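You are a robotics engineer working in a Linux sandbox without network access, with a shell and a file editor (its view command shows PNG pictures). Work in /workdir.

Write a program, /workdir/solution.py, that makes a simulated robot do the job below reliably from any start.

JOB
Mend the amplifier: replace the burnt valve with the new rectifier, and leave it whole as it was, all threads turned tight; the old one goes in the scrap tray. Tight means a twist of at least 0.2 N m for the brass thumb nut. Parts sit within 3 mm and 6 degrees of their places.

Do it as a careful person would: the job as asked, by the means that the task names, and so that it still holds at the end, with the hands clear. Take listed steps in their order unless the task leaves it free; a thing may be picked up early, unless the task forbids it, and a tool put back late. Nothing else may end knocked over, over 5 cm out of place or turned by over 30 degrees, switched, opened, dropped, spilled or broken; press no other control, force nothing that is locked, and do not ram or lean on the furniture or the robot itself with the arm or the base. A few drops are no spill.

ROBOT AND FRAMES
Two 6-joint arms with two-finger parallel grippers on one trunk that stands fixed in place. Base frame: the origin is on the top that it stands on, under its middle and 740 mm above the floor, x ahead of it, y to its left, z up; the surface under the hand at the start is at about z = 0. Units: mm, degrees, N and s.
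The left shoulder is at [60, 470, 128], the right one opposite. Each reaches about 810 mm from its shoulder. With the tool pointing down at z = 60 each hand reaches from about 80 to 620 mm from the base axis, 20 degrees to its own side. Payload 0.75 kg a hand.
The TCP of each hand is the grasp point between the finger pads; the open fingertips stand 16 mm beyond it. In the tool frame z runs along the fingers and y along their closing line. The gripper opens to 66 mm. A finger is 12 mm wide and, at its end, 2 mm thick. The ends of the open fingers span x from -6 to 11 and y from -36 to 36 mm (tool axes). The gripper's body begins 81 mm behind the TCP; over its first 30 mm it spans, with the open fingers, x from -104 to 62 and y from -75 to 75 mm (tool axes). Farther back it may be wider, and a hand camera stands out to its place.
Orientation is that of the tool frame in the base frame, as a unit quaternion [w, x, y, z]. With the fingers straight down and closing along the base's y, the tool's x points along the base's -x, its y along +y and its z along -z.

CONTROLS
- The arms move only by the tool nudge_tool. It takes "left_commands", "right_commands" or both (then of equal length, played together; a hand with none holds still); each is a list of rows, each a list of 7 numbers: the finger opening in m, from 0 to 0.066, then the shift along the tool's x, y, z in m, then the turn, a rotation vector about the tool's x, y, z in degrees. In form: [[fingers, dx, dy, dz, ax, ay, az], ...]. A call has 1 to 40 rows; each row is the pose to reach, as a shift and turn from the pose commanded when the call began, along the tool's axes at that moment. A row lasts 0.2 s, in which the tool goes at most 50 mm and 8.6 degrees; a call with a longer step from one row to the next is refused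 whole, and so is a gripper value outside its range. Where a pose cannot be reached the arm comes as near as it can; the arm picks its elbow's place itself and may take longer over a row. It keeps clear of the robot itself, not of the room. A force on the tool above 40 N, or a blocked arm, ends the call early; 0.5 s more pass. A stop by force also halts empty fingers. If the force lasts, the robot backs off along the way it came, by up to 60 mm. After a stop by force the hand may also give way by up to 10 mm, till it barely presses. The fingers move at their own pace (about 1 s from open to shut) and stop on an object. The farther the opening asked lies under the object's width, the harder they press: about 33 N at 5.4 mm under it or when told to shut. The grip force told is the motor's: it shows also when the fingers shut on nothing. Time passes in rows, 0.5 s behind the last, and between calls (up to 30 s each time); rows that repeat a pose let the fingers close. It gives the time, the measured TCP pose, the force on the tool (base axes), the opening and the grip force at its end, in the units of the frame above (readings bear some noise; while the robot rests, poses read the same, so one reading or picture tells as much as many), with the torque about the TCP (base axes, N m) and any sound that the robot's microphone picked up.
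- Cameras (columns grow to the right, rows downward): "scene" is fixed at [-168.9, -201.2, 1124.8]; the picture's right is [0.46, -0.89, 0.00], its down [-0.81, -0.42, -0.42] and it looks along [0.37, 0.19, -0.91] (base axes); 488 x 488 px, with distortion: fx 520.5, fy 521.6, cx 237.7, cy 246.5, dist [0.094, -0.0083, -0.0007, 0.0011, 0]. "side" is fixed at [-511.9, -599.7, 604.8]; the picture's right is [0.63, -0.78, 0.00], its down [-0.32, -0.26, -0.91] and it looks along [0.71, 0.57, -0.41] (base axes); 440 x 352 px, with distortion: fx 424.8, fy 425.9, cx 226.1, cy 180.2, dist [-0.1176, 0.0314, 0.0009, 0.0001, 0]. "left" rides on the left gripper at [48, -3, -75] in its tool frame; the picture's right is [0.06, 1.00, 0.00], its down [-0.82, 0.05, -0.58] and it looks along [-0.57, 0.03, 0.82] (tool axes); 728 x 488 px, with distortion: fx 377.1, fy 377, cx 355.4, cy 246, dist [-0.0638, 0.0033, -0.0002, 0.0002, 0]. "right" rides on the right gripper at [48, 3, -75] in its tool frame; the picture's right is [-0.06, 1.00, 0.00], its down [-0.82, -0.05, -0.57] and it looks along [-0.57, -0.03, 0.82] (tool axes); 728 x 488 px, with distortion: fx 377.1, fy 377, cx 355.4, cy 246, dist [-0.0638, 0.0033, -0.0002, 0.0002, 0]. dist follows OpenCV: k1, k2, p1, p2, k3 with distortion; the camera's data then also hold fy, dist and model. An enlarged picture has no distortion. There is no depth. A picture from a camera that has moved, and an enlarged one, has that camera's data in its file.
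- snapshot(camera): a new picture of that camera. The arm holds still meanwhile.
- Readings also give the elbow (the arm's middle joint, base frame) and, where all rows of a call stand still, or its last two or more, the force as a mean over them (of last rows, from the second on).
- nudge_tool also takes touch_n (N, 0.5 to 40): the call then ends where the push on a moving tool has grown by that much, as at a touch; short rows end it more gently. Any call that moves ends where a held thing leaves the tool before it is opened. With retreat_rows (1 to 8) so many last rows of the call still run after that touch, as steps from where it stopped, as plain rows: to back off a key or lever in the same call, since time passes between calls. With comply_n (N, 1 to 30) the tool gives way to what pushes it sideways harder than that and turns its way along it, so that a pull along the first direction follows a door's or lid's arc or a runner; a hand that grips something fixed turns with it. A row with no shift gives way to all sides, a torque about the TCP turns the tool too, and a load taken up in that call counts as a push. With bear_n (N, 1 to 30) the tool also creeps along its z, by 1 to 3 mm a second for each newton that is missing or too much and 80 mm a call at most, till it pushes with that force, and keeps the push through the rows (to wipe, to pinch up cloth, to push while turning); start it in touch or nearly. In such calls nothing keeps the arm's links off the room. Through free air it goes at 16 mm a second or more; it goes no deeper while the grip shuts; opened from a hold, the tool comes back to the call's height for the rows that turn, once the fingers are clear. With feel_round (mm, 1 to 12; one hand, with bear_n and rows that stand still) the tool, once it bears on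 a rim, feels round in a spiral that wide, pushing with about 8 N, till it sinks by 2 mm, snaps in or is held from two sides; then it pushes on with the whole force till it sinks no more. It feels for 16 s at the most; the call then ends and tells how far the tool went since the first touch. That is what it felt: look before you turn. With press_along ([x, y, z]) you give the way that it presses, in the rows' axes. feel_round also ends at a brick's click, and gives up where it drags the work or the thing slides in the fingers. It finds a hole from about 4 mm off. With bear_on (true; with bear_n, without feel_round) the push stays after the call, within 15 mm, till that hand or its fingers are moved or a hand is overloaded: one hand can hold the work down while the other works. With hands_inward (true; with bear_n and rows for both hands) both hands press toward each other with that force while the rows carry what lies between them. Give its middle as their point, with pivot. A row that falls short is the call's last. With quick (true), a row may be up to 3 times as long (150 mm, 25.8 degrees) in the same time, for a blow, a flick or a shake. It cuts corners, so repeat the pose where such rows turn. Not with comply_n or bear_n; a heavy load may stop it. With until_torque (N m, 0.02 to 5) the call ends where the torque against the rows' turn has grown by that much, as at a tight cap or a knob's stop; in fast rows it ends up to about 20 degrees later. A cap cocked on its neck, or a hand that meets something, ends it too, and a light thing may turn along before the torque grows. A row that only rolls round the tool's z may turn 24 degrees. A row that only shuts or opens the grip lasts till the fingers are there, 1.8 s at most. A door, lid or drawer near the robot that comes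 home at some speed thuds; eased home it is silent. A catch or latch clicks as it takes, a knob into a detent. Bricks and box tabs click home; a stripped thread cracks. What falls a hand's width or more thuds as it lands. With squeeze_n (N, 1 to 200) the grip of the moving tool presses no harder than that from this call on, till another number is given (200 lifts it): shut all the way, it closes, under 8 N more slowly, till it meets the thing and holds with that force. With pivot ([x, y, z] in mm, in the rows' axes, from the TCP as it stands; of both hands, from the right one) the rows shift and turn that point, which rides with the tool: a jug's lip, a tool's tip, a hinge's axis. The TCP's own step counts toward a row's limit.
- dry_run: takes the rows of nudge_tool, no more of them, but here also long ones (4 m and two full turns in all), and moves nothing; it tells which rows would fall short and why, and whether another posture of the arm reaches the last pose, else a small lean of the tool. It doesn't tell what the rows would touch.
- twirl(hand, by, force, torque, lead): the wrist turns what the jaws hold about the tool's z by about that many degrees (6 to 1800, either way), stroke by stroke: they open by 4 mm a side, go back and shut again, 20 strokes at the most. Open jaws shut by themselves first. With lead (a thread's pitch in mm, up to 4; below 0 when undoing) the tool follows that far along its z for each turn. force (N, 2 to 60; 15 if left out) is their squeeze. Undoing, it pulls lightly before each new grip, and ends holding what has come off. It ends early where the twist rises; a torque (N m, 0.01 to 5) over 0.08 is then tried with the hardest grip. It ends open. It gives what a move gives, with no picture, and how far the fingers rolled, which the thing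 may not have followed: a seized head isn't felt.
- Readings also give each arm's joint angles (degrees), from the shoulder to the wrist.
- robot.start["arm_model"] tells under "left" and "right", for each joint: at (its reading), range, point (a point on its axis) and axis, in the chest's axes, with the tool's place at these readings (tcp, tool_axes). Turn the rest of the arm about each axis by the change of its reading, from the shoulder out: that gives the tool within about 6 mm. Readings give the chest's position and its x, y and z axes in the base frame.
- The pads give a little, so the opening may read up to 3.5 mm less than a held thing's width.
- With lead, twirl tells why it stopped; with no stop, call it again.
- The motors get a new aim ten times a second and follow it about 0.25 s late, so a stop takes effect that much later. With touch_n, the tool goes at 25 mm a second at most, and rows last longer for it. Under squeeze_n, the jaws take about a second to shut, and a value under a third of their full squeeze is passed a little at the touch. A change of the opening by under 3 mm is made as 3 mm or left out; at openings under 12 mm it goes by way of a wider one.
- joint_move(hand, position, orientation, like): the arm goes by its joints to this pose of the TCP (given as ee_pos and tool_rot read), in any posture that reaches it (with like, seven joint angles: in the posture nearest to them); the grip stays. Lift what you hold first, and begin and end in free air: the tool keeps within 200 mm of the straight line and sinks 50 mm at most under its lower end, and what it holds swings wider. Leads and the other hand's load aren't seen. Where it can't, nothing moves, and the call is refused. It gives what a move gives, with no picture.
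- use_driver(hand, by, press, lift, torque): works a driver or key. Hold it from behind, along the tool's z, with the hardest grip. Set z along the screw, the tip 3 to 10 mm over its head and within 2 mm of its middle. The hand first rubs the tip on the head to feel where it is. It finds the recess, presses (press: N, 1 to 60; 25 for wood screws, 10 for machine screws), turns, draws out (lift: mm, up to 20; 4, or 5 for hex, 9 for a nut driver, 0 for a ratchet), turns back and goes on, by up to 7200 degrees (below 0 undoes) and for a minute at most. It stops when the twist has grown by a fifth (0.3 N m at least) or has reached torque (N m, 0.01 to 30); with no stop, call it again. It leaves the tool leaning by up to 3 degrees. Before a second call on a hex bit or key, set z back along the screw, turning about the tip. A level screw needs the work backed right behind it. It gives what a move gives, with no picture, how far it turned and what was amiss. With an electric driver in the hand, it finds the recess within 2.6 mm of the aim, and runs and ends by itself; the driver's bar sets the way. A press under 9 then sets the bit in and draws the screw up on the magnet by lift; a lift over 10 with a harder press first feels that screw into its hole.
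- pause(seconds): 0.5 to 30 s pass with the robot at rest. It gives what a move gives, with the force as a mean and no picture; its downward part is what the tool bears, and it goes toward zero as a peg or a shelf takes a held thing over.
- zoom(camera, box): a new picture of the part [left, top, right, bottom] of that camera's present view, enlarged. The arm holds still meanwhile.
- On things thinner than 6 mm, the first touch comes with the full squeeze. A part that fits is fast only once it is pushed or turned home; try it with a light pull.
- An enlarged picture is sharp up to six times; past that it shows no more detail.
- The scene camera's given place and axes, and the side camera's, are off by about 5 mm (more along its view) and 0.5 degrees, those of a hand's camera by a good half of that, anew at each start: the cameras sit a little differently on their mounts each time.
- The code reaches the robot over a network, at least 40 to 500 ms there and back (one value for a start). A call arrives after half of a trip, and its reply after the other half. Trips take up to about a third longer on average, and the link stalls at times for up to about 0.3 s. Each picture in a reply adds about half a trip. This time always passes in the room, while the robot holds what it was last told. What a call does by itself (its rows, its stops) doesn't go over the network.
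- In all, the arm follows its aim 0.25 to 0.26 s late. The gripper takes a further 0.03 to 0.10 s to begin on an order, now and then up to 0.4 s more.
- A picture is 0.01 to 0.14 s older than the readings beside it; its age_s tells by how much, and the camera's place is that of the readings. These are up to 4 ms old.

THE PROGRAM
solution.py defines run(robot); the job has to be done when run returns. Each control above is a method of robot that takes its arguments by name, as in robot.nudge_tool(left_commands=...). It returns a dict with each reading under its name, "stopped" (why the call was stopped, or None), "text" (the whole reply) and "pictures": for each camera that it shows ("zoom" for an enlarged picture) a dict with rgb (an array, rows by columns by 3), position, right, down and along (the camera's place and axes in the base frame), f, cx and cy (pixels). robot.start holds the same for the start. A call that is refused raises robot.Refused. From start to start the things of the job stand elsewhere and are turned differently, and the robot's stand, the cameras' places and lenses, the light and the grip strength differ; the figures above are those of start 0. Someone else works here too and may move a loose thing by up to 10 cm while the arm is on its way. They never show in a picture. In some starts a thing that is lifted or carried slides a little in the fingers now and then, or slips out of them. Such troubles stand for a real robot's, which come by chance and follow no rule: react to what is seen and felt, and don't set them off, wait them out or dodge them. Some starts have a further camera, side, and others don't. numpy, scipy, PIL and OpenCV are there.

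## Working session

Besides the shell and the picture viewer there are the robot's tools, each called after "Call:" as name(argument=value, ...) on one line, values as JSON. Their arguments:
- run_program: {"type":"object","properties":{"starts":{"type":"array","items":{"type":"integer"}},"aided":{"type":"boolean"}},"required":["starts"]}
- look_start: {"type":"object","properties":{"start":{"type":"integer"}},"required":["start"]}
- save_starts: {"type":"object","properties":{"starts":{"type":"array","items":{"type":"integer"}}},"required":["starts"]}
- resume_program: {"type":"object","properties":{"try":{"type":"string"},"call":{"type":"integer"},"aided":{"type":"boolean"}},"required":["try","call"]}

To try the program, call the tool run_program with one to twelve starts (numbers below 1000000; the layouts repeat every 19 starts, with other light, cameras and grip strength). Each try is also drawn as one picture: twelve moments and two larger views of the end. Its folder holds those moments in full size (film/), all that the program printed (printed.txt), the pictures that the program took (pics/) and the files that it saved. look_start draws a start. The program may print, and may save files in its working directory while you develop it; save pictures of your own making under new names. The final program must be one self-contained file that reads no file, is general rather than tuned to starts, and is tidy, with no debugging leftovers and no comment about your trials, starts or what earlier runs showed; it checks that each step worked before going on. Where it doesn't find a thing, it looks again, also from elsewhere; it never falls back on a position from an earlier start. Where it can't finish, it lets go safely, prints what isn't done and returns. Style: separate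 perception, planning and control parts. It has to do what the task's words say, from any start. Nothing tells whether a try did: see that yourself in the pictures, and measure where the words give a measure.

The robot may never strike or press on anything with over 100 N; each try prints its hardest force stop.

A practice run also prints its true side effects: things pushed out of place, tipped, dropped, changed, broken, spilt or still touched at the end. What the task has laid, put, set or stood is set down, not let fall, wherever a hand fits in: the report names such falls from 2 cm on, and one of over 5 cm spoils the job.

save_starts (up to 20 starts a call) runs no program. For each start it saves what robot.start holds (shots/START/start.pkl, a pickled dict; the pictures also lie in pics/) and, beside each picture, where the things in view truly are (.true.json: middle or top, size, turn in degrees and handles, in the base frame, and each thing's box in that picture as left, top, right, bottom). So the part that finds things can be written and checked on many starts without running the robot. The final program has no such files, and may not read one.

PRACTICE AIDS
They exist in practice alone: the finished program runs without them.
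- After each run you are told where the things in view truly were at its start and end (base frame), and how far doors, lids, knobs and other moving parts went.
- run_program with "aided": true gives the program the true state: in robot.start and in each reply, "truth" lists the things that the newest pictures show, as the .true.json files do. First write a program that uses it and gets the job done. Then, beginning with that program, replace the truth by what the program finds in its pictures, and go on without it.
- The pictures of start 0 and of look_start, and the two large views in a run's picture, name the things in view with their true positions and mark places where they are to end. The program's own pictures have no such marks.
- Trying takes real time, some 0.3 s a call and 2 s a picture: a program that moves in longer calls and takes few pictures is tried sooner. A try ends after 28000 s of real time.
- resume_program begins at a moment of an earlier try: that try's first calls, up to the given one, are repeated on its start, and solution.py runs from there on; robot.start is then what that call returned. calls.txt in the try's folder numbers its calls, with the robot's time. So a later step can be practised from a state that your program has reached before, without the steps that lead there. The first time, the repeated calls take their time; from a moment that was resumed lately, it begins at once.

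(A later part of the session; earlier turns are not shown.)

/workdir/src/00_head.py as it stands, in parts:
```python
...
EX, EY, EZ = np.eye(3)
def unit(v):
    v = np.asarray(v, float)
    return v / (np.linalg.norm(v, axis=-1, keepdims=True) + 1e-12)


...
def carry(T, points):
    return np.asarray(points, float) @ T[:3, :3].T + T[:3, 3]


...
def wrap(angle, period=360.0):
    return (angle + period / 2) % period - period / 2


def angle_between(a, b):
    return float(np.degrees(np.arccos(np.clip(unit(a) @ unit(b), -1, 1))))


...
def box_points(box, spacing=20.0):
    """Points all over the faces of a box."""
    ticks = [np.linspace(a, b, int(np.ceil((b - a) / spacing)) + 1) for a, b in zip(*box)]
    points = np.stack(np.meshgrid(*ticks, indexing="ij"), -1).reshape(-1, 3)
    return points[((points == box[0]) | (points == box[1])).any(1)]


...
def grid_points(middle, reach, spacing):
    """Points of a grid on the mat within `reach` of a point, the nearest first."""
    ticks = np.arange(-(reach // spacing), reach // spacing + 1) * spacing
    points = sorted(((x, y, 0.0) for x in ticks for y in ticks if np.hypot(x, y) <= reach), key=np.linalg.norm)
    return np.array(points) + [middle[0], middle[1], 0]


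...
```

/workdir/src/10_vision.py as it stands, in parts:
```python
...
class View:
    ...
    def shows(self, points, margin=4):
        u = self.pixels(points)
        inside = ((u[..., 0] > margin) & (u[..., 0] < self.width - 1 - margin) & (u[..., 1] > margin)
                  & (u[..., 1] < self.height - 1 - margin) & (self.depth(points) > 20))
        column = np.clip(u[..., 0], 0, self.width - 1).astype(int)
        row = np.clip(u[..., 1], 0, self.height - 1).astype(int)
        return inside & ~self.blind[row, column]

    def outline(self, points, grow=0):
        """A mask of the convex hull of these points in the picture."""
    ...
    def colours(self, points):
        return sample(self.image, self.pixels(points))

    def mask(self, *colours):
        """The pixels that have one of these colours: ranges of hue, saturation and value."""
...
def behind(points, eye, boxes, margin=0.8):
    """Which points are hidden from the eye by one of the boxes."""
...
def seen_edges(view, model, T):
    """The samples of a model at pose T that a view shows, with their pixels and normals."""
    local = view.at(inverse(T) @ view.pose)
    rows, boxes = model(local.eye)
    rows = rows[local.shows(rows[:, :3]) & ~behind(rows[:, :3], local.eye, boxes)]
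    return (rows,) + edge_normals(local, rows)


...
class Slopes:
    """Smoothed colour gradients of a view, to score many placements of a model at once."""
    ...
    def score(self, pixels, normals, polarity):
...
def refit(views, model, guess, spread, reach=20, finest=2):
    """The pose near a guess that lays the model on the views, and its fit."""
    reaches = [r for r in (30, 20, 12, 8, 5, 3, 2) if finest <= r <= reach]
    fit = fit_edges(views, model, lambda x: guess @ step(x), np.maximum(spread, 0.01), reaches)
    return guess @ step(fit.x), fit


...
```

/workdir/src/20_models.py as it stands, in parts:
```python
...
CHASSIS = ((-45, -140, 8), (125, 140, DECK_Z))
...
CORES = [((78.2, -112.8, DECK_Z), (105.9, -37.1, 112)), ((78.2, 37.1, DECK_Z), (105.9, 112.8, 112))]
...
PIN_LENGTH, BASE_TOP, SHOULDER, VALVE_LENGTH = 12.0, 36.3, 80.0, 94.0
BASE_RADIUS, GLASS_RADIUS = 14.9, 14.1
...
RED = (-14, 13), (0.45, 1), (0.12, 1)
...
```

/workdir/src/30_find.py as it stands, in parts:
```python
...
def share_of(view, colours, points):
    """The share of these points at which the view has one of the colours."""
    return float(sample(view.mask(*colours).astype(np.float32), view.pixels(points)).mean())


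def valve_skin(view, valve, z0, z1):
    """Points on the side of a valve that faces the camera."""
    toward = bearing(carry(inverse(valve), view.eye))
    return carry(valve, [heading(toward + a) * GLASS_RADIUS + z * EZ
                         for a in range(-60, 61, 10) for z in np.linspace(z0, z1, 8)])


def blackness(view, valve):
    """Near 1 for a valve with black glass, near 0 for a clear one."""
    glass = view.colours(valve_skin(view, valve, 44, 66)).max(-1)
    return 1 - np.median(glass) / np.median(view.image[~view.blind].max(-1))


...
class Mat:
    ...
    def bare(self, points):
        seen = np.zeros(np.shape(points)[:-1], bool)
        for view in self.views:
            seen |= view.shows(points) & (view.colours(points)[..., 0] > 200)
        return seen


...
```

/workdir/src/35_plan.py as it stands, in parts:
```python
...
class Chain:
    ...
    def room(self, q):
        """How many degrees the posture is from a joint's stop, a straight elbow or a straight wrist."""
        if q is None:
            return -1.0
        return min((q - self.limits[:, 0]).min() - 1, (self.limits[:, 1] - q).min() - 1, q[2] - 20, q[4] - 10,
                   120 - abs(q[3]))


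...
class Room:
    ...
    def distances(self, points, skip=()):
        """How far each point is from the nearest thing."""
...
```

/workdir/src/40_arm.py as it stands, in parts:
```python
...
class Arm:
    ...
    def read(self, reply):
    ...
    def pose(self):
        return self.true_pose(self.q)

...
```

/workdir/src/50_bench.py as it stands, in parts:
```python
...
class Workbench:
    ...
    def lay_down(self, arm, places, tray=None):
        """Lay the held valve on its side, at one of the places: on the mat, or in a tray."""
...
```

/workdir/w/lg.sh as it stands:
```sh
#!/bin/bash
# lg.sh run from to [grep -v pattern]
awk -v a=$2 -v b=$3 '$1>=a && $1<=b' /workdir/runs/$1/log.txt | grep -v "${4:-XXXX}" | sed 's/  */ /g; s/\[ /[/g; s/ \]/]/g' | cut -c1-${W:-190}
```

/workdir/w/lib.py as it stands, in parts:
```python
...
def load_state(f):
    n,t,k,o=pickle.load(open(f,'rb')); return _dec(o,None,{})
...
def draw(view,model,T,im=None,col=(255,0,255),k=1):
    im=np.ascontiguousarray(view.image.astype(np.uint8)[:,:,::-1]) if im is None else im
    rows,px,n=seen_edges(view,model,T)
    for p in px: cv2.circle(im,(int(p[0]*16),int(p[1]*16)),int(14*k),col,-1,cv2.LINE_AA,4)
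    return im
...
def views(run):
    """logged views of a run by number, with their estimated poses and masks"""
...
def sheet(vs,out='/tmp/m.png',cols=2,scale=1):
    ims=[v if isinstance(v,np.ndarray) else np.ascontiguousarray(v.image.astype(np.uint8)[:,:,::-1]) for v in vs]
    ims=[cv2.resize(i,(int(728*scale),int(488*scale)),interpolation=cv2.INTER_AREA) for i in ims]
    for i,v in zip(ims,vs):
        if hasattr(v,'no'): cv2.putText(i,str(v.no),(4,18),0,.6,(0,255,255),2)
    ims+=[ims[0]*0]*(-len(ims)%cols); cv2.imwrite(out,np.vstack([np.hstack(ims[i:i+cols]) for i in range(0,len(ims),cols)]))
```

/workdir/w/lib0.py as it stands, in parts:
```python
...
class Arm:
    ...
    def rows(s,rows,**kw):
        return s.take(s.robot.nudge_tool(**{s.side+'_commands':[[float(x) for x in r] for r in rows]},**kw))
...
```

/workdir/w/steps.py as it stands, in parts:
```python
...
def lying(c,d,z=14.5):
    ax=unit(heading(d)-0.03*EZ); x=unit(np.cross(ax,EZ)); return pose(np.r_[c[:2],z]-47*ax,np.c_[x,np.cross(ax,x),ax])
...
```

View /tmp/m.png

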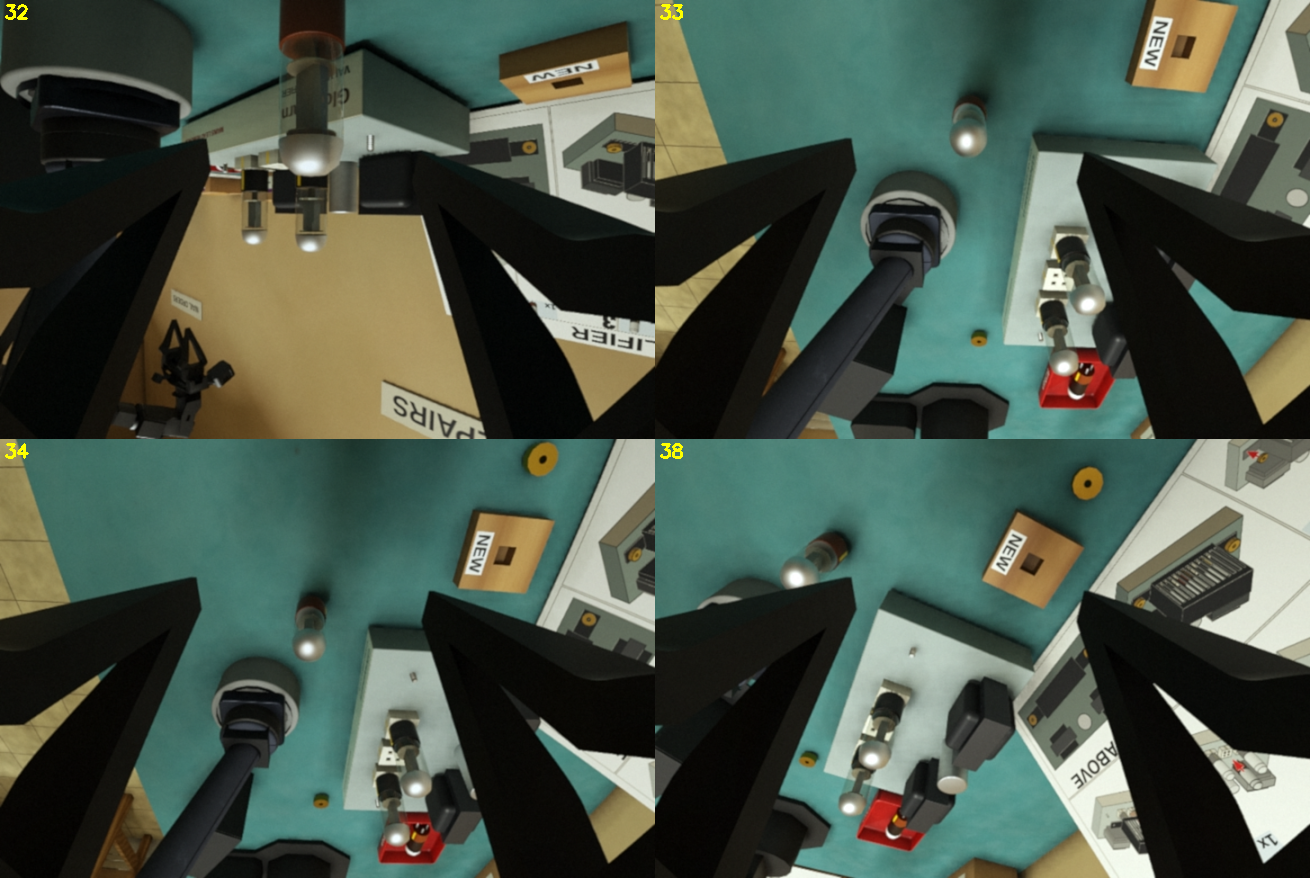

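```bash
cd /workdir && W=160 w/lg.sh 023_start26 160 177 ">travel\|look_at\|>rest\|settle\|strain" | tail -12; W=170 w/lg.sh 023_start33 195 262 ">travel\|look_at\|>rest\|settle\| \. \|pic " | tail -42; python3 - <<'EOF'
exec(open('/workdir/w/lib.py').read())
rep=load_state(sorted(glob.glob('/workdir/runs/023_start20/st_*recovered.pkl'))[0])
g=np.stack(np.meshgrid(np.arange(-400,400,2.),np.arange(-800,500,2.),[0.],indexing='ij'),-1)[:,:,0]
b=rep.mat.bare(g); d=rep.room.distances(g.reshape(-1,3)+5*EZ).reshape(b.shape)
im=np.zeros(b.shape+(3,),np.uint8); im[b]=(120,120,0); im[d<3]+=np.uint8([0,0,200]); im=im[::-1,::-1].copy()
V=views('023_start26'); no=[l['no'] for l in V.L if l['call']==176][0]; v=V[no]; print(no)
r=load_state(sorted(glob.glob('/workdir/runs/023_start26/st_*lay_down.pkl'))[0]); t=r.tray
body = carry(t.pose, box_points((t.points.min(0) - (8, 8, 0), t.points.max(0) + (8, 8, 0)))); c=v.mask(RED); print((c&~v.outline(body)).sum(),c.sum())
floor = grid_points((0, 0), 100, 10.0); floor = carry(t.pose, floor[(abs(floor) < t.size / 2 - 8).all(1)]); print(len(floor),v.shows(floor).sum())
a=draw(v,t.model,t.pose); a[c]=(0,255,0)
sheet([im,V[3],V[4],a],scale=.8)
EOF
```

```text
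 173 600 sight R False 1.00/2 1.00/2 moved [0. 0. 0. 0. 0. 0.]
 173 600 =spot scrap tray pic26 -> True mid [101.7 -277.3 13.9] true [100. -280. 15.] yaw -90.0 tilt 0 
 173 600 fits 0.83/67 0.76/58 0.76/58
 173 600 >lay_down R (([101.7 -277.3 13.9],89.93),([101.7 -277.3 13.9],269.93)) scrap tray
 174 606 . r [110.1 -289.1 113.9] z [-1. 29.7] f-65.0 F [1.4 -0.8 3.4] Tz 0.16 w 26.4 gf 31.1 
 175 607 . r [101.4 -275.4 100.9] z [-0.2 33.1] f-90.3 F [2.9 -0.5 1.9] Tz 0.15 w 26.4 gf 31.0 
 176 607 pic 27 right 
 176 607 sight R False 0.00/0 0.00/0 moved [0. 0. 0. 0. 0. 0.]
 176 607 !! TROUBLE the scrap tray has been moved
 176 607 RECOVER 176: the scrap tray has been moved @scrap_burnt_valve>lay_down
 177 609 . l [10.9 381.7 347.2] z [0.3 -0.8] f1.2 F [0.2 -0.4 0.4] Tz -0.01 w 44.6 gf 0.0 
 177 609 . r [100.5 -275.3 100.2] z [-0.3 33.1] f-90.6 F [2. 0.5 1.5] Tz 0.16 w 26.4 gf 30.8 
 221 732 >stand_up L
 221 732 =standing_place L -> None 
 221 732 >lay_down L list36
 223 738 sight L False 1.00/19 1.00/19 moved [0. 0. 0. 0. -0. 0.]
 223 738 >check_hold L pic33
 223 738 =check_hold -> True held T([-61.8 3.2 28.8] b85.5 z[54.6 -2.6 -0.3]) at T([-189.5 91. 50.1] b-21.3 z[21.1 53.2 0.1]) 
 223 738 fits 0.82/97 0.82/97 0.81/96 0.81/96 0.81/95 0.83/98 0.61/71
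 227 745 >let_go L 44 T([-191.5 89.9 14.9] b-21.0 z[20.6 53.5 -0.])
 233 752 sight L False 0.95/36 moved [0. 0. 0. -0. 0. -0.]
 233 752 =spot rectifier pic34 -> True mid [-173.5 135.2 14.] true [-174. 135. 15.] yaw 156.0 tilt 91 
 233 752 fits 0.79/95
 233 752 >take_lying L rectifier True
 233 752 >approach L rectifier 50
 233 752 =lying_grip L rectifier True -> (T([-164.8 154.8 21.] b-109.6 z[-12.4 -13.2 -0.9]),42) 
 236 760 sight L False 1.00/3 1.00/3 moved [0. 0. 0. 0. -0. -0.]
 236 760 =spot rectifier pic35 -> True mid [-174.2 135.6 14.] true [-174. 135. 15.] yaw 156.0 tilt 91 
 236 760 fits 0.80/70
 236 760 =approach -> T([-165.5 154.6 22.5] b-110.1 z[-11.1 -9.6 -1.]) 
 236 760 >close_in L T([-165.5 154.6 22.5] b-110.1 z[-11.1 -9.6 -1.]) 28
 240 767 >grasp L rectifier
 243 770 >check_hold L pic36
 243 770 =check_hold -> True held T([63.9 -1. 24.6] b-90.9 z[-55.7 1. -0.2]) at T([-190.7 93.5 53.4] b-21.1 z[20.6 53.5 0.]) 
 243 770 fits 0.80/70 0.49/48 0.80/70 0.80/70 0.52/44 0.80/70 0.80/70
 243 770 >stand_up L
 243 770 =standing_place L -> T([-174.6 133.8 0.] b-156.4 z[0. 0. 1.]) 
 243 770 >set_down L T([-174.6 133.8 0.] b-156.4 z[0. 0. 1.]) 60 70
 246 779 sight L True 0.88/338 moved [-0.1 0.9 -1.1 -0.1 -0.3 -0.2]
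 246 779 >check_hold L pic37
 246 779 =check_hold -> True held T([64.9 -0.6 22.9] b-90.5 z[-55.8 0.6 -0.2]) at T([-173.5 134.8 25.7] b-156.4 z[-0.9 -0.5 1.]) 
 246 779 fits 0.79/69 0.40/38 0.79/69 0.78/68 0.58/50 0.79/69 0.80/70
 247 782 >touch_down L T([-177.8 140.9 68.3] b111.3 z[22.6 -51.1 -0.2]) 6 10
 253 787 =touch_down -> -0.66 
 253 787 >let_go L 60 T([-174.4 133.8 0.] b-156.4 z[0. 0. 1.])
 259 794 sight L True 0.75/379 moved [0.5 0. -0.1 0.1 -0. 0.]
 259 794 =spot rectifier pic38 -> True mid [-174.7 134.3 46.] true [-174. 132. 47.] yaw 95.0 tilt 0 
 259 794 fits 0.92/78
 259 794 >find_stripe L rectifier
 262 802 sight L False 0.92/46 moved [0. 0. 0. -0. 0. -0.]
 262 802 =spot rectifier pic39 -> False mid [-174.7 134.3 46.] true [-174. 132. 47.] yaw 95.0 tilt 0 
 262 802 fits 0.79/95 0.46/11 0.44/22 0.86/38 0.36/16
 262 802 !! TROUBLE the rectifier does not stand where it was set down
 262 802 RECOVER 262: the rectifier does not stand where it was set down @put_rectifier_in>find_stripe
27
0 22786
117 19
```

View /tmp/m.png

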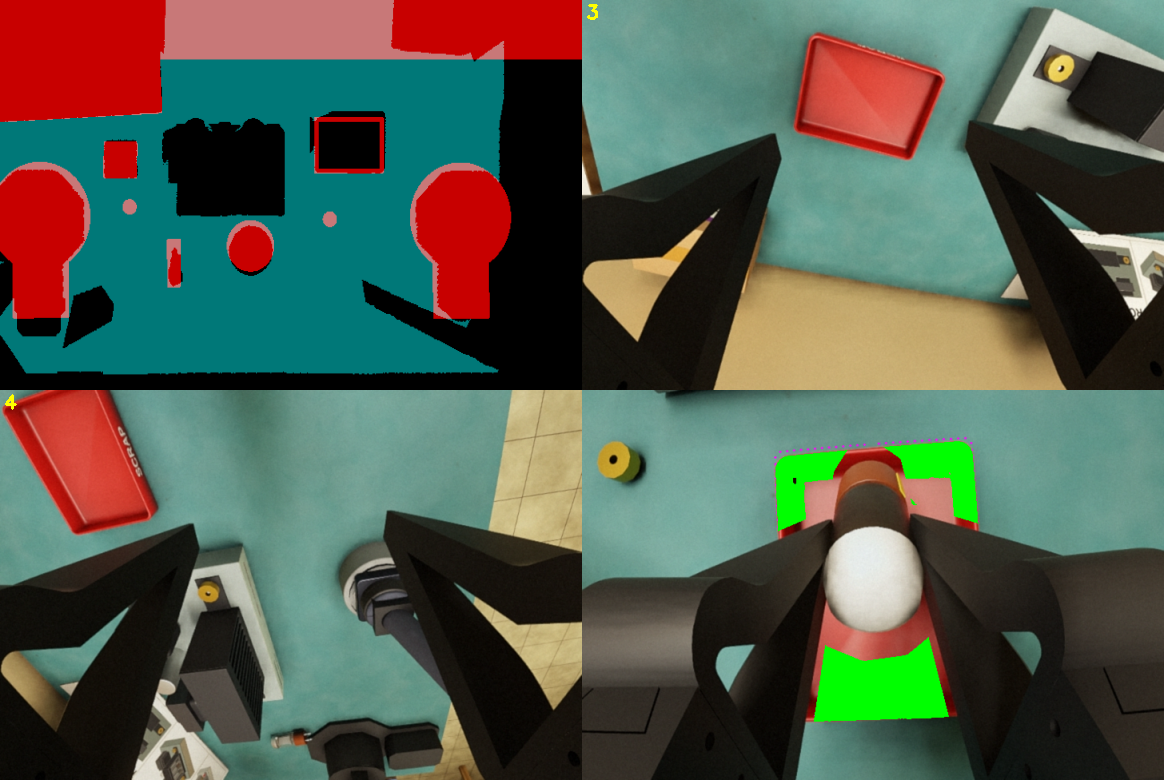

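```bash
cd /workdir && cat > /tmp/vs.py <<'EOF'
exec(open('/workdir/w/lib.py').read())
WARM=(-20,48),(0.3,1),(0.03,1)
def hsv(v,P):
    P=P[v.shows(P)]
    if len(P)<5: return np.full(3,np.nan)
    c=np.median(v.colours(P),0); h=cv2.cvtColor(c[None,None].astype(np.float32)/255,cv2.COLOR_RGB2HSV)[0,0]; h[0]=wrap(h[0]); return h
def dome(v,T):
    m=carry(T,SHOULDER*EZ); s=unit(v.eye-m); d=np.random.default_rng(0).normal(size=(400,3)); d=unit(d); d=d[(d@s>.35)&(d@T[:3,2]>.1)]; return m+d*GLASS_RADIUS
for run in sorted(glob.glob('/workdir/runs/023_*')):
    run=run.split('/')[-1]; V=views(run)
    for l in V.L:
        if l['f']>450 or 'amplifier chassis' not in l['truth']: continue
        A=np.r_[np.array(l['truth']['amplifier chassis']['centre'][:2])-[40,0],0]
        for name in('rectifier','burnt valve'):
            t=l['truth'].get(name)
            if t is None or l['load']==name or (name=='burnt valve' and l['amp']['cage'] is not None): continue
            c=np.array(t['centre'])-A
            if np.linalg.norm(c-l['pose'][:3,3])>450: continue
            v=V[l['no']]
            Ts=[pose(c-47*EZ)] if t['tilt']<10 else [lying(c,t['yaw']-90+k,c[2]) for k in(0,)]
            T,fit=refit([v],valve_model,Ts[0],[3,3,2,.5,.5,0] if t['tilt']<10 else [3,3,3,5,5,0],12)
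            if v.shows(carry(T,[(0,0,24),(0,0,60),(0,0,85)])).sum()<3 or behind(carry(T,[(0,0,24)]),v.eye,[CHASSIS]+CORES)[0]: continue
            base=valve_skin(v,T,15,33); rows,px,n=seen_edges(v,valve_model,T)
            print(run[-2:],l['no'],name[:4],'up' if t['tilt']<10 else 'ly','d%3d'%np.linalg.norm(c-v.eye),'a%3d'%angle_between(v.eye-c,T[:3,2]),'s%.2f e%.2f'%(fit.support,Slopes(v,2.).score(px,n,rows[:,9])),'base',hsv(v,base),'%.2f'%share_of(v,[WARM],base),'dome',hsv(v,dome(v,T)),'blk%.2f'%blackness(v,T),'med%.2f'%(np.median(v.image[~v.blind].max(-1))/255))
EOF
python3 /tmp/vs.py 2>&1 | awk 'NR%2==1' | head -70
```

```text
19 8 rect ly d387 a 74 s0.74 e0.43 base [19.69  0.8   0.46] 0.94 dome [154.39   0.27   0.34] blk0.05 med0.44
19 24 burn up d235 a 17 s0.69 e0.58 base [30.54  0.46  0.35] 1.00 dome [40.63  0.31  0.61] blk0.52 med0.51
19 28 burn ly d254 a103 s0.48 e0.40 base [27.68  0.46  0.18] 0.52 dome [7.41 0.55 0.56] blk0.50 med0.52
19 32 rect up d165 a 66 s0.65 e0.65 base [24.    0.66  0.12] 1.00 dome [52.9   0.14  0.52] blk0.44 med0.42
19 34 rect up d319 a 29 s0.85 e0.48 base [35.35  0.43  0.11] 0.77 dome [63.43  0.17  0.45] blk0.46 med0.43
19 36 rect up d352 a 38 s0.85 e0.53 base [27.96  0.55  0.12] 0.88 dome [60.02  0.16  0.5 ] blk0.49 med0.45
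19 40 burn ly d326 a116 s0.64 e0.64 base [22.14  0.59  0.2 ] 0.77 dome [7.41 0.53 0.72] blk0.19 med0.58
19 42 burn ly d373 a115 s0.66 e0.63 base [23.31  0.61  0.24] 0.78 dome [5.99 0.69 0.6 ] blk0.19 med0.57
19 53 rect up d446 a 43 s0.84 e0.54 base [22.64  0.7   0.16] 0.99 dome [46.22  0.2   0.49] blk0.47 med0.47
19 56 burn ly d329 a112 s0.67 e0.65 base [23.23  0.61  0.19] 0.78 dome [6.26 0.52 0.66] blk0.10 med0.55
19 58 burn ly d370 a113 s0.66 e0.62 base [24.79  0.61  0.23] 0.77 dome [5.67 0.68 0.51] blk0.16 med0.55
19 61 burn ly d341 a 90 s0.42 e0.38 base [26.96  0.37  0.26] 0.55 dome [7.12 0.55 0.55] blk0.38 med0.51
19 65 burn ly d397 a112 s0.58 e0.46 base [23.19  0.56  0.25] 0.81 dome [3.88 0.74 0.57] blk0.21 med0.51
19 71 burn ly d359 a126 s0.74 e0.64 base [22.17  0.58  0.22] 0.85 dome [11.91  0.59  0.54] blk0.13 med0.53
20 6 rect ly d392 a 67 s0.72 e0.46 base [17.59  0.84  0.55] 0.99 dome [103.2    0.12   0.45] blk0.07 med0.47
20 11 rect ly d221 a 50 s0.96 e0.65 base [17.91  0.85  0.49] 0.73 dome [111.82   0.11   0.37] blk-0.69 med0.18
26 24 burn up d228 a 29 s0.81 e0.68 base [20.78  0.62  0.3 ] 1.00 dome [42.77  0.1   0.95] blk0.78 med0.67
26 38 burn up d180 a 17 s0.80 e0.57 base [23.61  0.59  0.25] 0.95 dome [39.56  0.25  0.75] blk0.69 med0.62
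33 7 rect ly d396 a115 s0.85 e0.67 base [17.8   0.85  0.57] 1.00 dome [36.08  0.15  0.69] blk0.07 med0.54
33 21 rect ly d352 a113 s0.47 e0.37 base [18.91  0.82  0.59] 0.69 dome [18.4   0.16  0.27] blk0.38 med0.31
33 25 burn up d157 a 18 s0.78 e0.80 base [20.86  0.43  0.39] 0.99 dome [32.16  0.2   0.64] blk0.37 med0.42
33 27 burn up d155 a 19 s0.81 e0.84 base [23.4   0.42  0.39] 1.00 dome [33.07  0.2   0.66] blk0.40 med0.45
33 31 rect ly d154 a 47 s0.85 e0.78 base [17.77  0.83  0.59] 1.00 dome [49.64  0.15  0.41] blk0.01 med0.40
33 35 rect ly d140 a 84 s0.74 e0.60 base [17.76  0.85  0.55] 0.95 dome [125.85   0.12   0.36] blk0.10 med0.50
33 39 rect up d184 a 32 s0.80 e0.54 base [23.21  0.56  0.13] 0.92 dome [43.53  0.21  0.41] blk0.38 med0.50
33 41 rect up d320 a 28 s0.82 e0.45 base [26.93  0.51  0.14] 0.86 dome [52.13  0.13  0.47] blk0.42 med0.53
33 43 rect up d351 a 37 s0.87 e0.55 base [25.04  0.55  0.16] 0.91 dome [47.18  0.15  0.53] blk0.42 med0.55
33 46 rect up d383 a 43 s0.86 e0.49 base [21.48  0.6   0.15] 0.94 dome [41.52  0.16  0.51] blk0.45 med0.50
33 48 rect up d181 a 31 s0.79 e0.57 base [25.24  0.54  0.15] 0.89 dome [40.67  0.2   0.46] blk0.37 med0.55
33 50 rect up d319 a 28 s0.81 e0.48 base [31.1   0.49  0.12] 0.78 dome [58.81  0.14  0.43] blk0.41 med0.50
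33 52 rect up d348 a 36 s0.88 e0.56 base [25.12  0.56  0.15] 0.90 dome [45.83  0.15  0.52] blk0.43 med0.53
33 54 rect up d295 a 19 s0.87 e0.44 base [33.93  0.45  0.14] 0.76 dome [46.17  0.17  0.41] blk0.29 med0.51
33 56 rect up d296 a 20 s0.89 e0.65 base [29.9   0.37  0.17] 0.70 dome [36.31  0.19  0.47] blk0.32 med0.52
33 58 rect up d181 a 33 s0.77 e0.57 base [24.34  0.57  0.13] 0.92 dome [45.78  0.2   0.41] blk0.37 med0.50
33 60 rect up d318 a 28 s0.80 e0.43 base [24.26  0.51  0.12] 0.87 dome [49.17  0.16  0.44] blk0.43 med0.48
33 62 rect up d350 a 37 s0.86 e0.55 base [25.17  0.57  0.14] 0.91 dome [46.4   0.15  0.51] blk0.45 med0.51
```

```bash
cd /workdir; wc -l src/*; cat src/00_head* src/10_vision*
```

```text
   136 src/00_head.py
   343 src/10_vision.py
   148 src/20_models.py
   227 src/30_find.py
   164 src/35_plan.py
   216 src/36_grips.py
   299 src/40_arm.py
   214 src/50_bench.py
   536 src/60_job.py
  2283 total
"""Replace the burnt rectifier valve of an amplifier with two soft, loosely calibrated arms.

Units are mm, degrees, N and N m.  Poses are 4 x 4 matrices.  Unless said otherwise they
are given in the bench frame: it is fixed to the amplifier, with its origin on the mat
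under the middle socket, x toward the transformers, y along the valves and z up.
"""
import contextlib
import copy
import itertools

import cv2
import numpy as np
from scipy.spatial.transform import Rotation


class Trouble(Exception):
    """A step that could not be done."""


# ======================================================================================
# Geometry
# ======================================================================================

EX, EY, EZ = np.eye(3)


def unit(v):
    v = np.asarray(v, float)
    return v / (np.linalg.norm(v, axis=-1, keepdims=True) + 1e-12)


def turn(vector):
    """The rotation matrix of a rotation vector."""
    return cv2.Rodrigues(np.radians(np.asarray(vector, float)))[0]


def turn_vector(matrix):
    return np.degrees(Rotation.from_matrix(matrix).as_rotvec())


def pose(place=(0, 0, 0), axes=None):
    T = np.eye(4)
    T[:3, 3] = place
    if axes is not None:
        T[:3, :3] = axes
    return T


def step(x):
    """The pose of a shift and a rotation vector."""
    return pose(x[:3], turn(x[3:6]))


def step_of(T):
    return np.r_[T[:3, 3], turn_vector(T[:3, :3])]


def inverse(T):
    return pose(-T[:3, :3].T @ T[:3, 3], T[:3, :3].T)


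def carry(T, points):
    return np.asarray(points, float) @ T[:3, :3].T + T[:3, 3]


def shifted(T, by):
    return pose(by) @ T


def spin(angle):
    return pose(axes=turn([0, 0, angle]))


def difference(goal, now):
    """Shift and turn from one pose to another, along the axes they are given in."""
    return np.r_[goal[:3, 3] - now[:3, 3], turn_vector(goal[:3, :3] @ now[:3, :3].T)]


def blend(a, b, share):
    d = difference(b, a) * share
    return pose(a[:3, 3] + d[:3], turn(d[3:]) @ a[:3, :3])


def heading(angle):
    return np.array([np.cos(np.radians(angle)), np.sin(np.radians(angle)), 0.0])


def bearing(v):
    return float(np.degrees(np.arctan2(v[1], v[0])))


def wrap(angle, period=360.0):
    return (angle + period / 2) % period - period / 2


def angle_between(a, b):
    return float(np.degrees(np.arccos(np.clip(unit(a) @ unit(b), -1, 1))))


def angle_about(axis, a, b):
    """The turn about an axis that takes the direction a nearest to b."""
    return float(np.degrees(np.arctan2(axis @ np.cross(a, b), a @ b - (a @ axis) * (b @ axis))))


def level(T):
    """The pose stood upright."""
    return pose(T[:3, 3]) @ spin(bearing(T[:3, 0]))


def box_points(box, spacing=20.0):
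    """Points all over the faces of a box."""
    ticks = [np.linspace(a, b, int(np.ceil((b - a) / spacing)) + 1) for a, b in zip(*box)]
    points = np.stack(np.meshgrid(*ticks, indexing="ij"), -1).reshape(-1, 3)
    return points[((points == box[0]) | (points == box[1])).any(1)]


def disc_points(radius, count=12):
    """Points on the rim of a level disc, half way in, and in its middle."""
    rim = np.array([heading(a) for a in np.arange(count) * 360.0 / count]) * radius
    return np.vstack([rim, rim / 2, np.zeros(3)])


def grid_points(middle, reach, spacing):
    """Points of a grid on the mat within `reach` of a point, the nearest first."""
    ticks = np.arange(-(reach // spacing), reach // spacing + 1) * spacing
    points = sorted(((x, y, 0.0) for x in ticks for y in ticks if np.hypot(x, y) <= reach), key=np.linalg.norm)
    return np.array(points) + [middle[0], middle[1], 0]


def hand_pose(place, facing, lean=0.0):
    """Fingers down and the hand camera looking toward the bearing `facing`.

    With a positive lean the fingertips point ahead, along that bearing.
    """
    return pose(place, turn([0, 0, facing]) @ turn([0, 180 - lean, 0]))


# ======================================================================================
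# Perception: cameras and the fit of edge models to pictures
# ======================================================================================

class View:
    """A picture with its lens and its camera's pose; `blind` masks what hides the scene."""

    def __init__(self, picture):
        self.image = np.asarray(picture["rgb"], np.float32)
        self.height, self.width = self.image.shape[:2]
        u, _, v = np.linalg.svd(np.array([picture[k] for k in ("right", "down", "along")], float).T)
        self.pose = pose(picture["position"], u @ v)
        self.focal = np.array([picture["f"], picture.get("fy") or picture["f"]], float)
        self.centre = np.array([picture["cx"], picture["cy"]], float)
        dist = picture.get("dist")
        self.dist = np.zeros(5) if dist is None else np.asarray(dist, float)
        self.blind = np.zeros((self.height, self.width), bool)

    @property
    def eye(self):
        return self.pose[:3, 3]

    def at(self, new_pose):
        view = copy.copy(self)
        view.pose = new_pose
        return view

    def unmasked(self):
        view = copy.copy(self)
        view.blind = np.zeros_like(self.blind)
        return view

    def depth(self, points):
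        return (np.asarray(points, float) - self.eye) @ self.pose[:3, 2]

    def pixels(self, points):
        d = (np.asarray(points, float) - self.eye) @ self.pose[:3, :3]
        z = np.maximum(d[..., 2], 1.0)
        x, y = d[..., 0] / z, d[..., 1] / z
        k1, k2, p1, p2 = self.dist[:4]
        r2 = np.minimum(x * x + y * y, 2.0)
        gain = 1 + k1 * r2 + k2 * r2 * r2
        bent = np.stack([x * gain + 2 * p1 * x * y + p2 * (r2 + 2 * x * x),
                         y * gain + 2 * p2 * x * y + p1 * (r2 + 2 * y * y)], -1)
        return bent * self.focal + self.centre

    def rays(self, pixels):
        flat = (np.asarray(pixels, float) - self.centre) / self.focal
        flat = cv2.undistortPoints(flat.reshape(-1, 1, 2), np.eye(3), self.dist).reshape(flat.shape)
        return unit(np.concatenate([flat, np.ones(flat.shape[:-1] + (1,))], -1) @ self.pose[:3, :3].T)

    def on_level(self, pixels, z):
        """Where the rays of these pixels meet the level z."""
        rays = self.rays(pixels)
        return self.eye + rays * ((z - self.eye[2]) / np.minimum(rays[..., 2], -1e-3))[..., None]

    def shows(self, points, margin=4):
        u = self.pixels(points)
        inside = ((u[..., 0] > margin) & (u[..., 0] < self.width - 1 - margin) & (u[..., 1] > margin)
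                  & (u[..., 1] < self.height - 1 - margin) & (self.depth(points) > 20))
        column = np.clip(u[..., 0], 0, self.width - 1).astype(int)
        row = np.clip(u[..., 1], 0, self.height - 1).astype(int)
        return inside & ~self.blind[row, column]

    def outline(self, points, grow=0):
        """A mask of the convex hull of these points in the picture."""
        mask = np.zeros((self.height, self.width), np.uint8)
        hull = cv2.convexHull(np.clip(self.pixels(points), -2e4, 2e4).astype(np.int32))
        cv2.fillConvexPoly(mask, hull, 1)
        if grow:
            cv2.polylines(mask, [hull], True, 1, 2 * int(grow) + 1)
        return mask > 0

    def without(self, points, grow=4):
        """The view with the convex hull of these points masked."""
        view = copy.copy(self)
        view.blind = self.blind | self.outline(points, grow)
        return view

    def colours(self, points):
        return sample(self.image, self.pixels(points))

    def mask(self, *colours):
        """The pixels that have one of these colours: ranges of hue, saturation and value."""
        hue, saturation, value = cv2.split(cv2.cvtColor(cv2.blur(self.image, (3, 3)) / 255, cv2.COLOR_RGB2HSV))
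        mask = np.zeros(hue.shape, bool)
        for (h0, h1), (s0, s1), (v0, v1) in colours:
            mask |= (((hue - h0) % 360 <= h1 - h0) & (saturation >= s0) & (saturation <= s1)
                     & (value >= v0) & (value <= v1))
        return mask & ~self.blind

    def painted(self, *colours):
        """The view in black and white: white where it has one of these colours."""
        view = copy.copy(self)
        view.image = cv2.blur(np.dstack([self.mask(*colours).astype(np.float32) * 255] * 3), (3, 3))
        return view

    def patches(self, colours, z, areas):
        """The middles, on the level z, of the patches of these colours whose size in mm2 is within `areas`."""
        mask = cv2.morphologyEx(self.mask(*colours).astype(np.uint8), cv2.MORPH_CLOSE, np.ones((5, 5), np.uint8))
        _, _, stats, middles = cv2.connectedComponentsWithStats(mask)
        if len(middles) < 2:
            return []
        points = self.on_level(middles[1:], z)
        sizes = stats[1:, cv2.CC_STAT_AREA] * (self.depth(points) / self.focal[0]) ** 2
        return list(points[(sizes > areas[0]) & (sizes < areas[1]) & (self.depth(points) < 620)])


def sample(image, pixels):
    flat = np.asarray(pixels, np.float32).reshape(-1, 2)
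    count = len(flat)
    flat = np.vstack([flat, np.zeros((-count % 1024, 2), np.float32)]).reshape(-1, 1024, 2)
    values = cv2.remap(image, flat, None, cv2.INTER_LINEAR, borderMode=cv2.BORDER_REPLICATE)
    return values.reshape((-1,) + image.shape[2:])[:count].reshape(np.shape(pixels)[:-1] + image.shape[2:])


# An edge model is an array with a row for each sample: its point, the edge's direction, the
# outward normal and a polarity (1: darker inside, -1: lighter inside, 0: either).

def edge_rows(points, along, outward, polarity):
    points = np.asarray(points, float)
    return np.c_[points, np.broadcast_to(along, points.shape), np.broadcast_to(outward, points.shape),
                 np.full(len(points), float(polarity))]


def line_edges(a, b, outward, polarity, count):
    a, b = np.asarray(a, float), np.asarray(b, float)
    shares = (np.arange(count)[:, None] + 0.5) / count
    return edge_rows(a + shares * (b - a), unit(b - a), outward, polarity)


def ring_edges(centre, radius, polarity=0, count=24):
    out = np.array([heading(a) for a in np.arange(count) * 360.0 / count])
    return edge_rows(np.asarray(centre, float) + radius * out, np.cross(EZ, out), out, polarity)


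def flank_edges(centre, radius, z0, z1, eye, polarity=0, count=8):
    """The two outlines of an upright cylinder."""
    centre = np.array([centre[0], centre[1], 0.0])
    toward = (eye - centre) * [1, 1, 0]
    spread = np.degrees(np.arccos(min(radius / (np.linalg.norm(toward) + 1e-9), 1.0)))
    rows = []
    for sign in (-1, 1):
        out = heading(bearing(toward) + sign * spread)
        foot = centre + radius * out
        rows.append(line_edges(foot + z0 * EZ, foot + z1 * EZ, out, polarity, count))
    return np.vstack(rows)


def box_edges(box, eye, polarity=0, rounding=0.0, spacing=4.0, creases=False):
    """The outline of a box as seen from `eye`, and its near edges if `creases`."""
    corners = np.array(box, float)
    rows = [np.zeros((0, 10))]
    for axis in range(3):
        a, b = [i for i in range(3) if i != axis]
        length = corners[1, axis] - corners[0, axis] - 2 * rounding - 2
        count = int(length / spacing)
        for side_a, side_b in ((0, 0), (0, 1), (1, 0), (1, 1)):
            na, nb = np.eye(3)[a] * (2 * side_a - 1), np.eye(3)[b] * (2 * side_b - 1)
            start = np.zeros(3)
            start[[axis, a, b]] = corners[0, axis] + rounding + 1, corners[side_a, a], corners[side_b, b]
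            facing = int((eye - start) @ na > 0) + int((eye - start) @ nb > 0)
            if count < 1 or facing == 0 or (facing == 2 and not creases):
                continue
            out = unit(na + nb if facing == 2 else np.cross(np.eye(3)[axis], eye - start))
            out *= np.sign(out @ (na + nb))
            if nb[2] >= 0:
                start += rounding * (out - na - nb)
            rows.append(line_edges(start, start + length * np.eye(3)[axis], out, polarity * (facing == 1), count))
    return np.vstack(rows)


def behind(points, eye, boxes, margin=0.8):
    """Which points are hidden from the eye by one of the boxes."""
    hidden = np.zeros(len(points), bool)
    sight = eye - points
    sight = np.where(abs(sight) < 1e-9, 1e-9, sight)
    for low, high in boxes:
        t0, t1 = (np.add(low, margin) - points) / sight, (np.subtract(high, margin) - points) / sight
        enter, leave = np.minimum(t0, t1).max(1), np.maximum(t0, t1).min(1)
        hidden |= (enter < leave) & (leave > 0) & (enter < 1)
    return hidden


def edge_normals(view, rows):
    """The pixels of edge samples, and their outward normals in the picture."""
    pixels = view.pixels(rows[:, :3])
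    along = unit(view.pixels(rows[:, :3] + 0.1 * rows[:, 3:6]) - pixels)
    normals = np.c_[along[:, 1], -along[:, 0]]
    outward = view.pixels(rows[:, :3] + 0.1 * rows[:, 6:9]) - pixels
    return pixels, normals * np.where((outward * normals).sum(1) < 0, -1, 1)[:, None]


def seen_edges(view, model, T):
    """The samples of a model at pose T that a view shows, with their pixels and normals."""
    local = view.at(inverse(T) @ view.pose)
    rows, boxes = model(local.eye)
    rows = rows[local.shows(rows[:, :3]) & ~behind(rows[:, :3], local.eye, boxes)]
    return (rows,) + edge_normals(local, rows)


def nearest_edges(image, pixels, normals, polarity, reach):
    """How far along each normal the likeliest edge lies, and a weight for its contrast."""
    offsets = np.arange(-reach - 1, reach + 1.01)
    along = np.c_[-normals[:, 1], normals[:, 0]]
    line = pixels[:, None] + offsets[None, :, None] * normals[:, None]
    profile = sum(sample(image, line + k * along[:, None]) for k in (-1.5, 0, 1.5)) / 3
    slope, offsets = (profile[:, 2:] - profile[:, :-2]) / 2, offsets[1:-1]
    size = np.where(polarity[:, None] * slope.mean(2) < 0, 0, np.sqrt((slope ** 2).mean(2)))
    contrast = size / np.sqrt(profile[:, 1:-1].mean(2) + 12)
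    peak = np.zeros(size.shape, bool)
    peak[:, 1:-1] = (size[:, 1:-1] >= size[:, :-2]) & (size[:, 1:-1] > size[:, 2:])
    merit = peak * np.minimum(contrast, 1 + 0.2 * contrast) * np.exp(-0.5 * (offsets / (0.8 * reach)) ** 2)
    n, i = np.arange(len(pixels)), merit.argmax(1).clip(1, len(offsets) - 2)
    before, top, after = size[n, i - 1], size[n, i], size[n, i + 1]
    fine = np.clip(0.5 * (before - after) / np.minimum(before - 2 * top + after, -1e-6), -0.5, 0.5)
    return offsets[i] + fine, peak[n, i] * np.clip((contrast[n, i] - 0.15) / 0.4, 0, 1)


class Fit:
    """Parameters that lay a model on pictures; `support` is the share of samples on an edge."""

    def __init__(self, x, cov, support=0.0, count=0):
        self.x, self.cov, self.support, self.count = x, cov, support, count

    def good(self, support=0.55, count=25):
        return self.support >= support and self.count >= count


def fit_edges(views, model, place, spread, reaches, start=None):
    """Find x so that the model at the pose place(x) lies on the edges of the views.

    `spread` holds the standard deviations (or the covariance) of x about zero, and
    `reaches` how many pixels far each round looks.
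    """
    spread = np.asarray(spread, float)
    prior = np.linalg.inv(spread) if spread.ndim == 2 else np.diag(spread ** -2.0)
    x = np.zeros(len(prior)) if start is None else np.array(start, float)
    for reach in reaches:
        found = []
        for view in views:
            rows, pixels, normals = seen_edges(view, model, place(x))
            if len(rows):
                offsets, weights = nearest_edges(view.image, pixels, normals, rows[:, 9], reach)
                found.append((view, rows[:, :3], pixels + offsets[:, None] * normals, normals, weights))
        if not found:
            return Fit(x, np.linalg.inv(prior))

        def misses(x):
            T = place(x)
            return np.concatenate([((goal - view.pixels(carry(T, points))) * normals).sum(1)
                                   for view, points, goal, normals, _ in found])

        weights, scale = np.concatenate([f[4] for f in found]), max(0.5, reach / 5)
        for _ in range(3):
            miss = misses(x)
            slopes = np.stack([(miss - misses(x + 0.01 * e)) / 0.01 for e in np.eye(len(x))], 1)
            w = weights / (scale ** 2 + miss ** 2) / 4
            normal = slopes.T @ (slopes * w[:, None]) + prior
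            x = x + np.linalg.solve(normal, slopes.T @ (w * miss) - prior @ x)
    on_edge = (abs(misses(x)) < max(1.0, reaches[-1] / 3)) & (weights > 0.3)
    return Fit(x, np.linalg.inv(normal), float(on_edge.mean()), int(on_edge.sum()))


class Slopes:
    """Smoothed colour gradients of a view, to score many placements of a model at once."""

    def __init__(self, view, blur):
        self.view = view
        smooth = cv2.GaussianBlur(np.sqrt(view.image + 8), (0, 0), blur) * (blur / 2.5)
        self.gx, self.gy = cv2.Sobel(smooth, -1, 1, 0) / 8, cv2.Sobel(smooth, -1, 0, 1) / 8
        for g in (self.gx, self.gy):
            g[view.blind] = 0
            g[[0, -1]] = 0
            g[:, [0, -1]] = 0

    def score(self, pixels, normals, polarity):
        column = np.clip(pixels[..., 0] + 0.5, 0, self.view.width - 1).astype(int)
        row = np.clip(pixels[..., 1] + 0.5, 0, self.view.height - 1).astype(int)
        gx, gy = self.gx[row, column], self.gy[row, column]
        nx, ny = normals[:, 0, None].astype(np.float32), normals[:, 1, None].astype(np.float32)
        across, along = gx * nx + gy * ny, gx * ny - gy * nx
        size = np.sqrt((across ** 2).mean(-1)) * (across.mean(-1) * polarity >= 0)
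        return np.clip((size - 2 * np.sqrt((along ** 2).mean(-1))) / 0.15, 0, 1).mean(-1)


def search_camera_turn(view, model, span=10.0, roll=8.0):
    """The turn of a camera, about its own axes, that best lays a model on its picture."""
    rows, _, normals = seen_edges(view, model, np.eye(4))
    if len(rows) < 20:
        return np.zeros(3)
    every = len(rows) // 200 + 1
    rows, normals = rows[::every], normals[::every]
    slopes, local = Slopes(view, 2.5), view.at(np.eye(4))
    points = carry(inverse(view.pose), rows[:, :3])
    tilts = np.arange(-span, span + 0.01, np.degrees(4 / view.focal[0]))
    best = (-1.0, np.zeros(3))
    for twist in np.arange(-roll, roll + 0.01, 2.0):
        turns = np.array([(a, b, twist) for a in tilts for b in tilts])
        moved = points @ Rotation.from_rotvec(np.radians(turns)).as_matrix()
        scores = slopes.score(local.pixels(moved), normals, rows[:, 9])
        if scores.max() > best[0]:
            best = (scores.max(), turns[scores.argmax()])
    return best[1]


def refit(views, model, guess, spread, reach=20, finest=2):
    """The pose near a guess that lays the model on the views, and its fit."""
    reaches = [r for r in (30, 20, 12, 8, 5, 3, 2) if finest <= r <= reach]
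    fit = fit_edges(views, model, lambda x: guess @ step(x), np.maximum(spread, 0.01), reaches)
    return guess @ step(fit.x), fit


def search_places(views, model, middle, span, yaws, spacing):
    """Poses of a model on the level of `middle` that suit the views, the likeliest first."""
    ticks = [np.arange(-half, half + 0.01, spacing) for half in span]
    shifts = np.stack(np.meshgrid(*ticks, [0.0], indexing="ij"), -1).reshape(-1, 3) + middle
    cells = np.round((shifts - middle) / 160).astype(int) @ [1, 100, 0]
    scores = np.zeros((len(yaws), len(shifts)))
    for view in views:
        slopes = Slopes(view, np.clip(0.6 * spacing * view.focal[0] / np.linalg.norm(view.eye - middle), 1, 8))
        for (i, yaw), cell in itertools.product(enumerate(yaws), np.unique(cells)):
            near = shifts[cells == cell]
            local = view.at(inverse(pose(near.mean(0)) @ spin(yaw)) @ view.pose)
            rows, boxes = model(local.eye)
            rows = rows[~behind(rows[:, :3], local.eye, boxes)]
            rows = rows[::len(rows) // 120 + 1]
            normals = edge_normals(local, rows)[1]
            points = carry(spin(yaw), rows[:, :3]) + near[:, None]
            scores[i, cells == cell] += slopes.score(view.pixels(points), normals, rows[:, 9])
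    while scores.max() > 0:
        i, j = np.unravel_index(scores.argmax(), scores.shape)
        yield pose(shifts[j]) @ spin(yaws[i])
        scores[np.ix_(abs(yaws - yaws[i]) < 15, np.linalg.norm(shifts - shifts[j], axis=1) < 4 * spacing)] = 0


def find_outline(views, model, middle, span, yaws, count):
    """The pose of a model that stands on the level of `middle` within `span` of it, or None."""
    found = [refit(views, model, guess, [10, 10, 2, 0.5, 0.5, 6], 20, 8)
             for guess in itertools.islice(search_places(views, model, middle, span, yaws, 8), 3)]
    found = [(fit.count, level(T)) for T, fit in found if fit.good(0.7, count)]
    return max(found, key=lambda pair: pair[0])[1] if found else None
```

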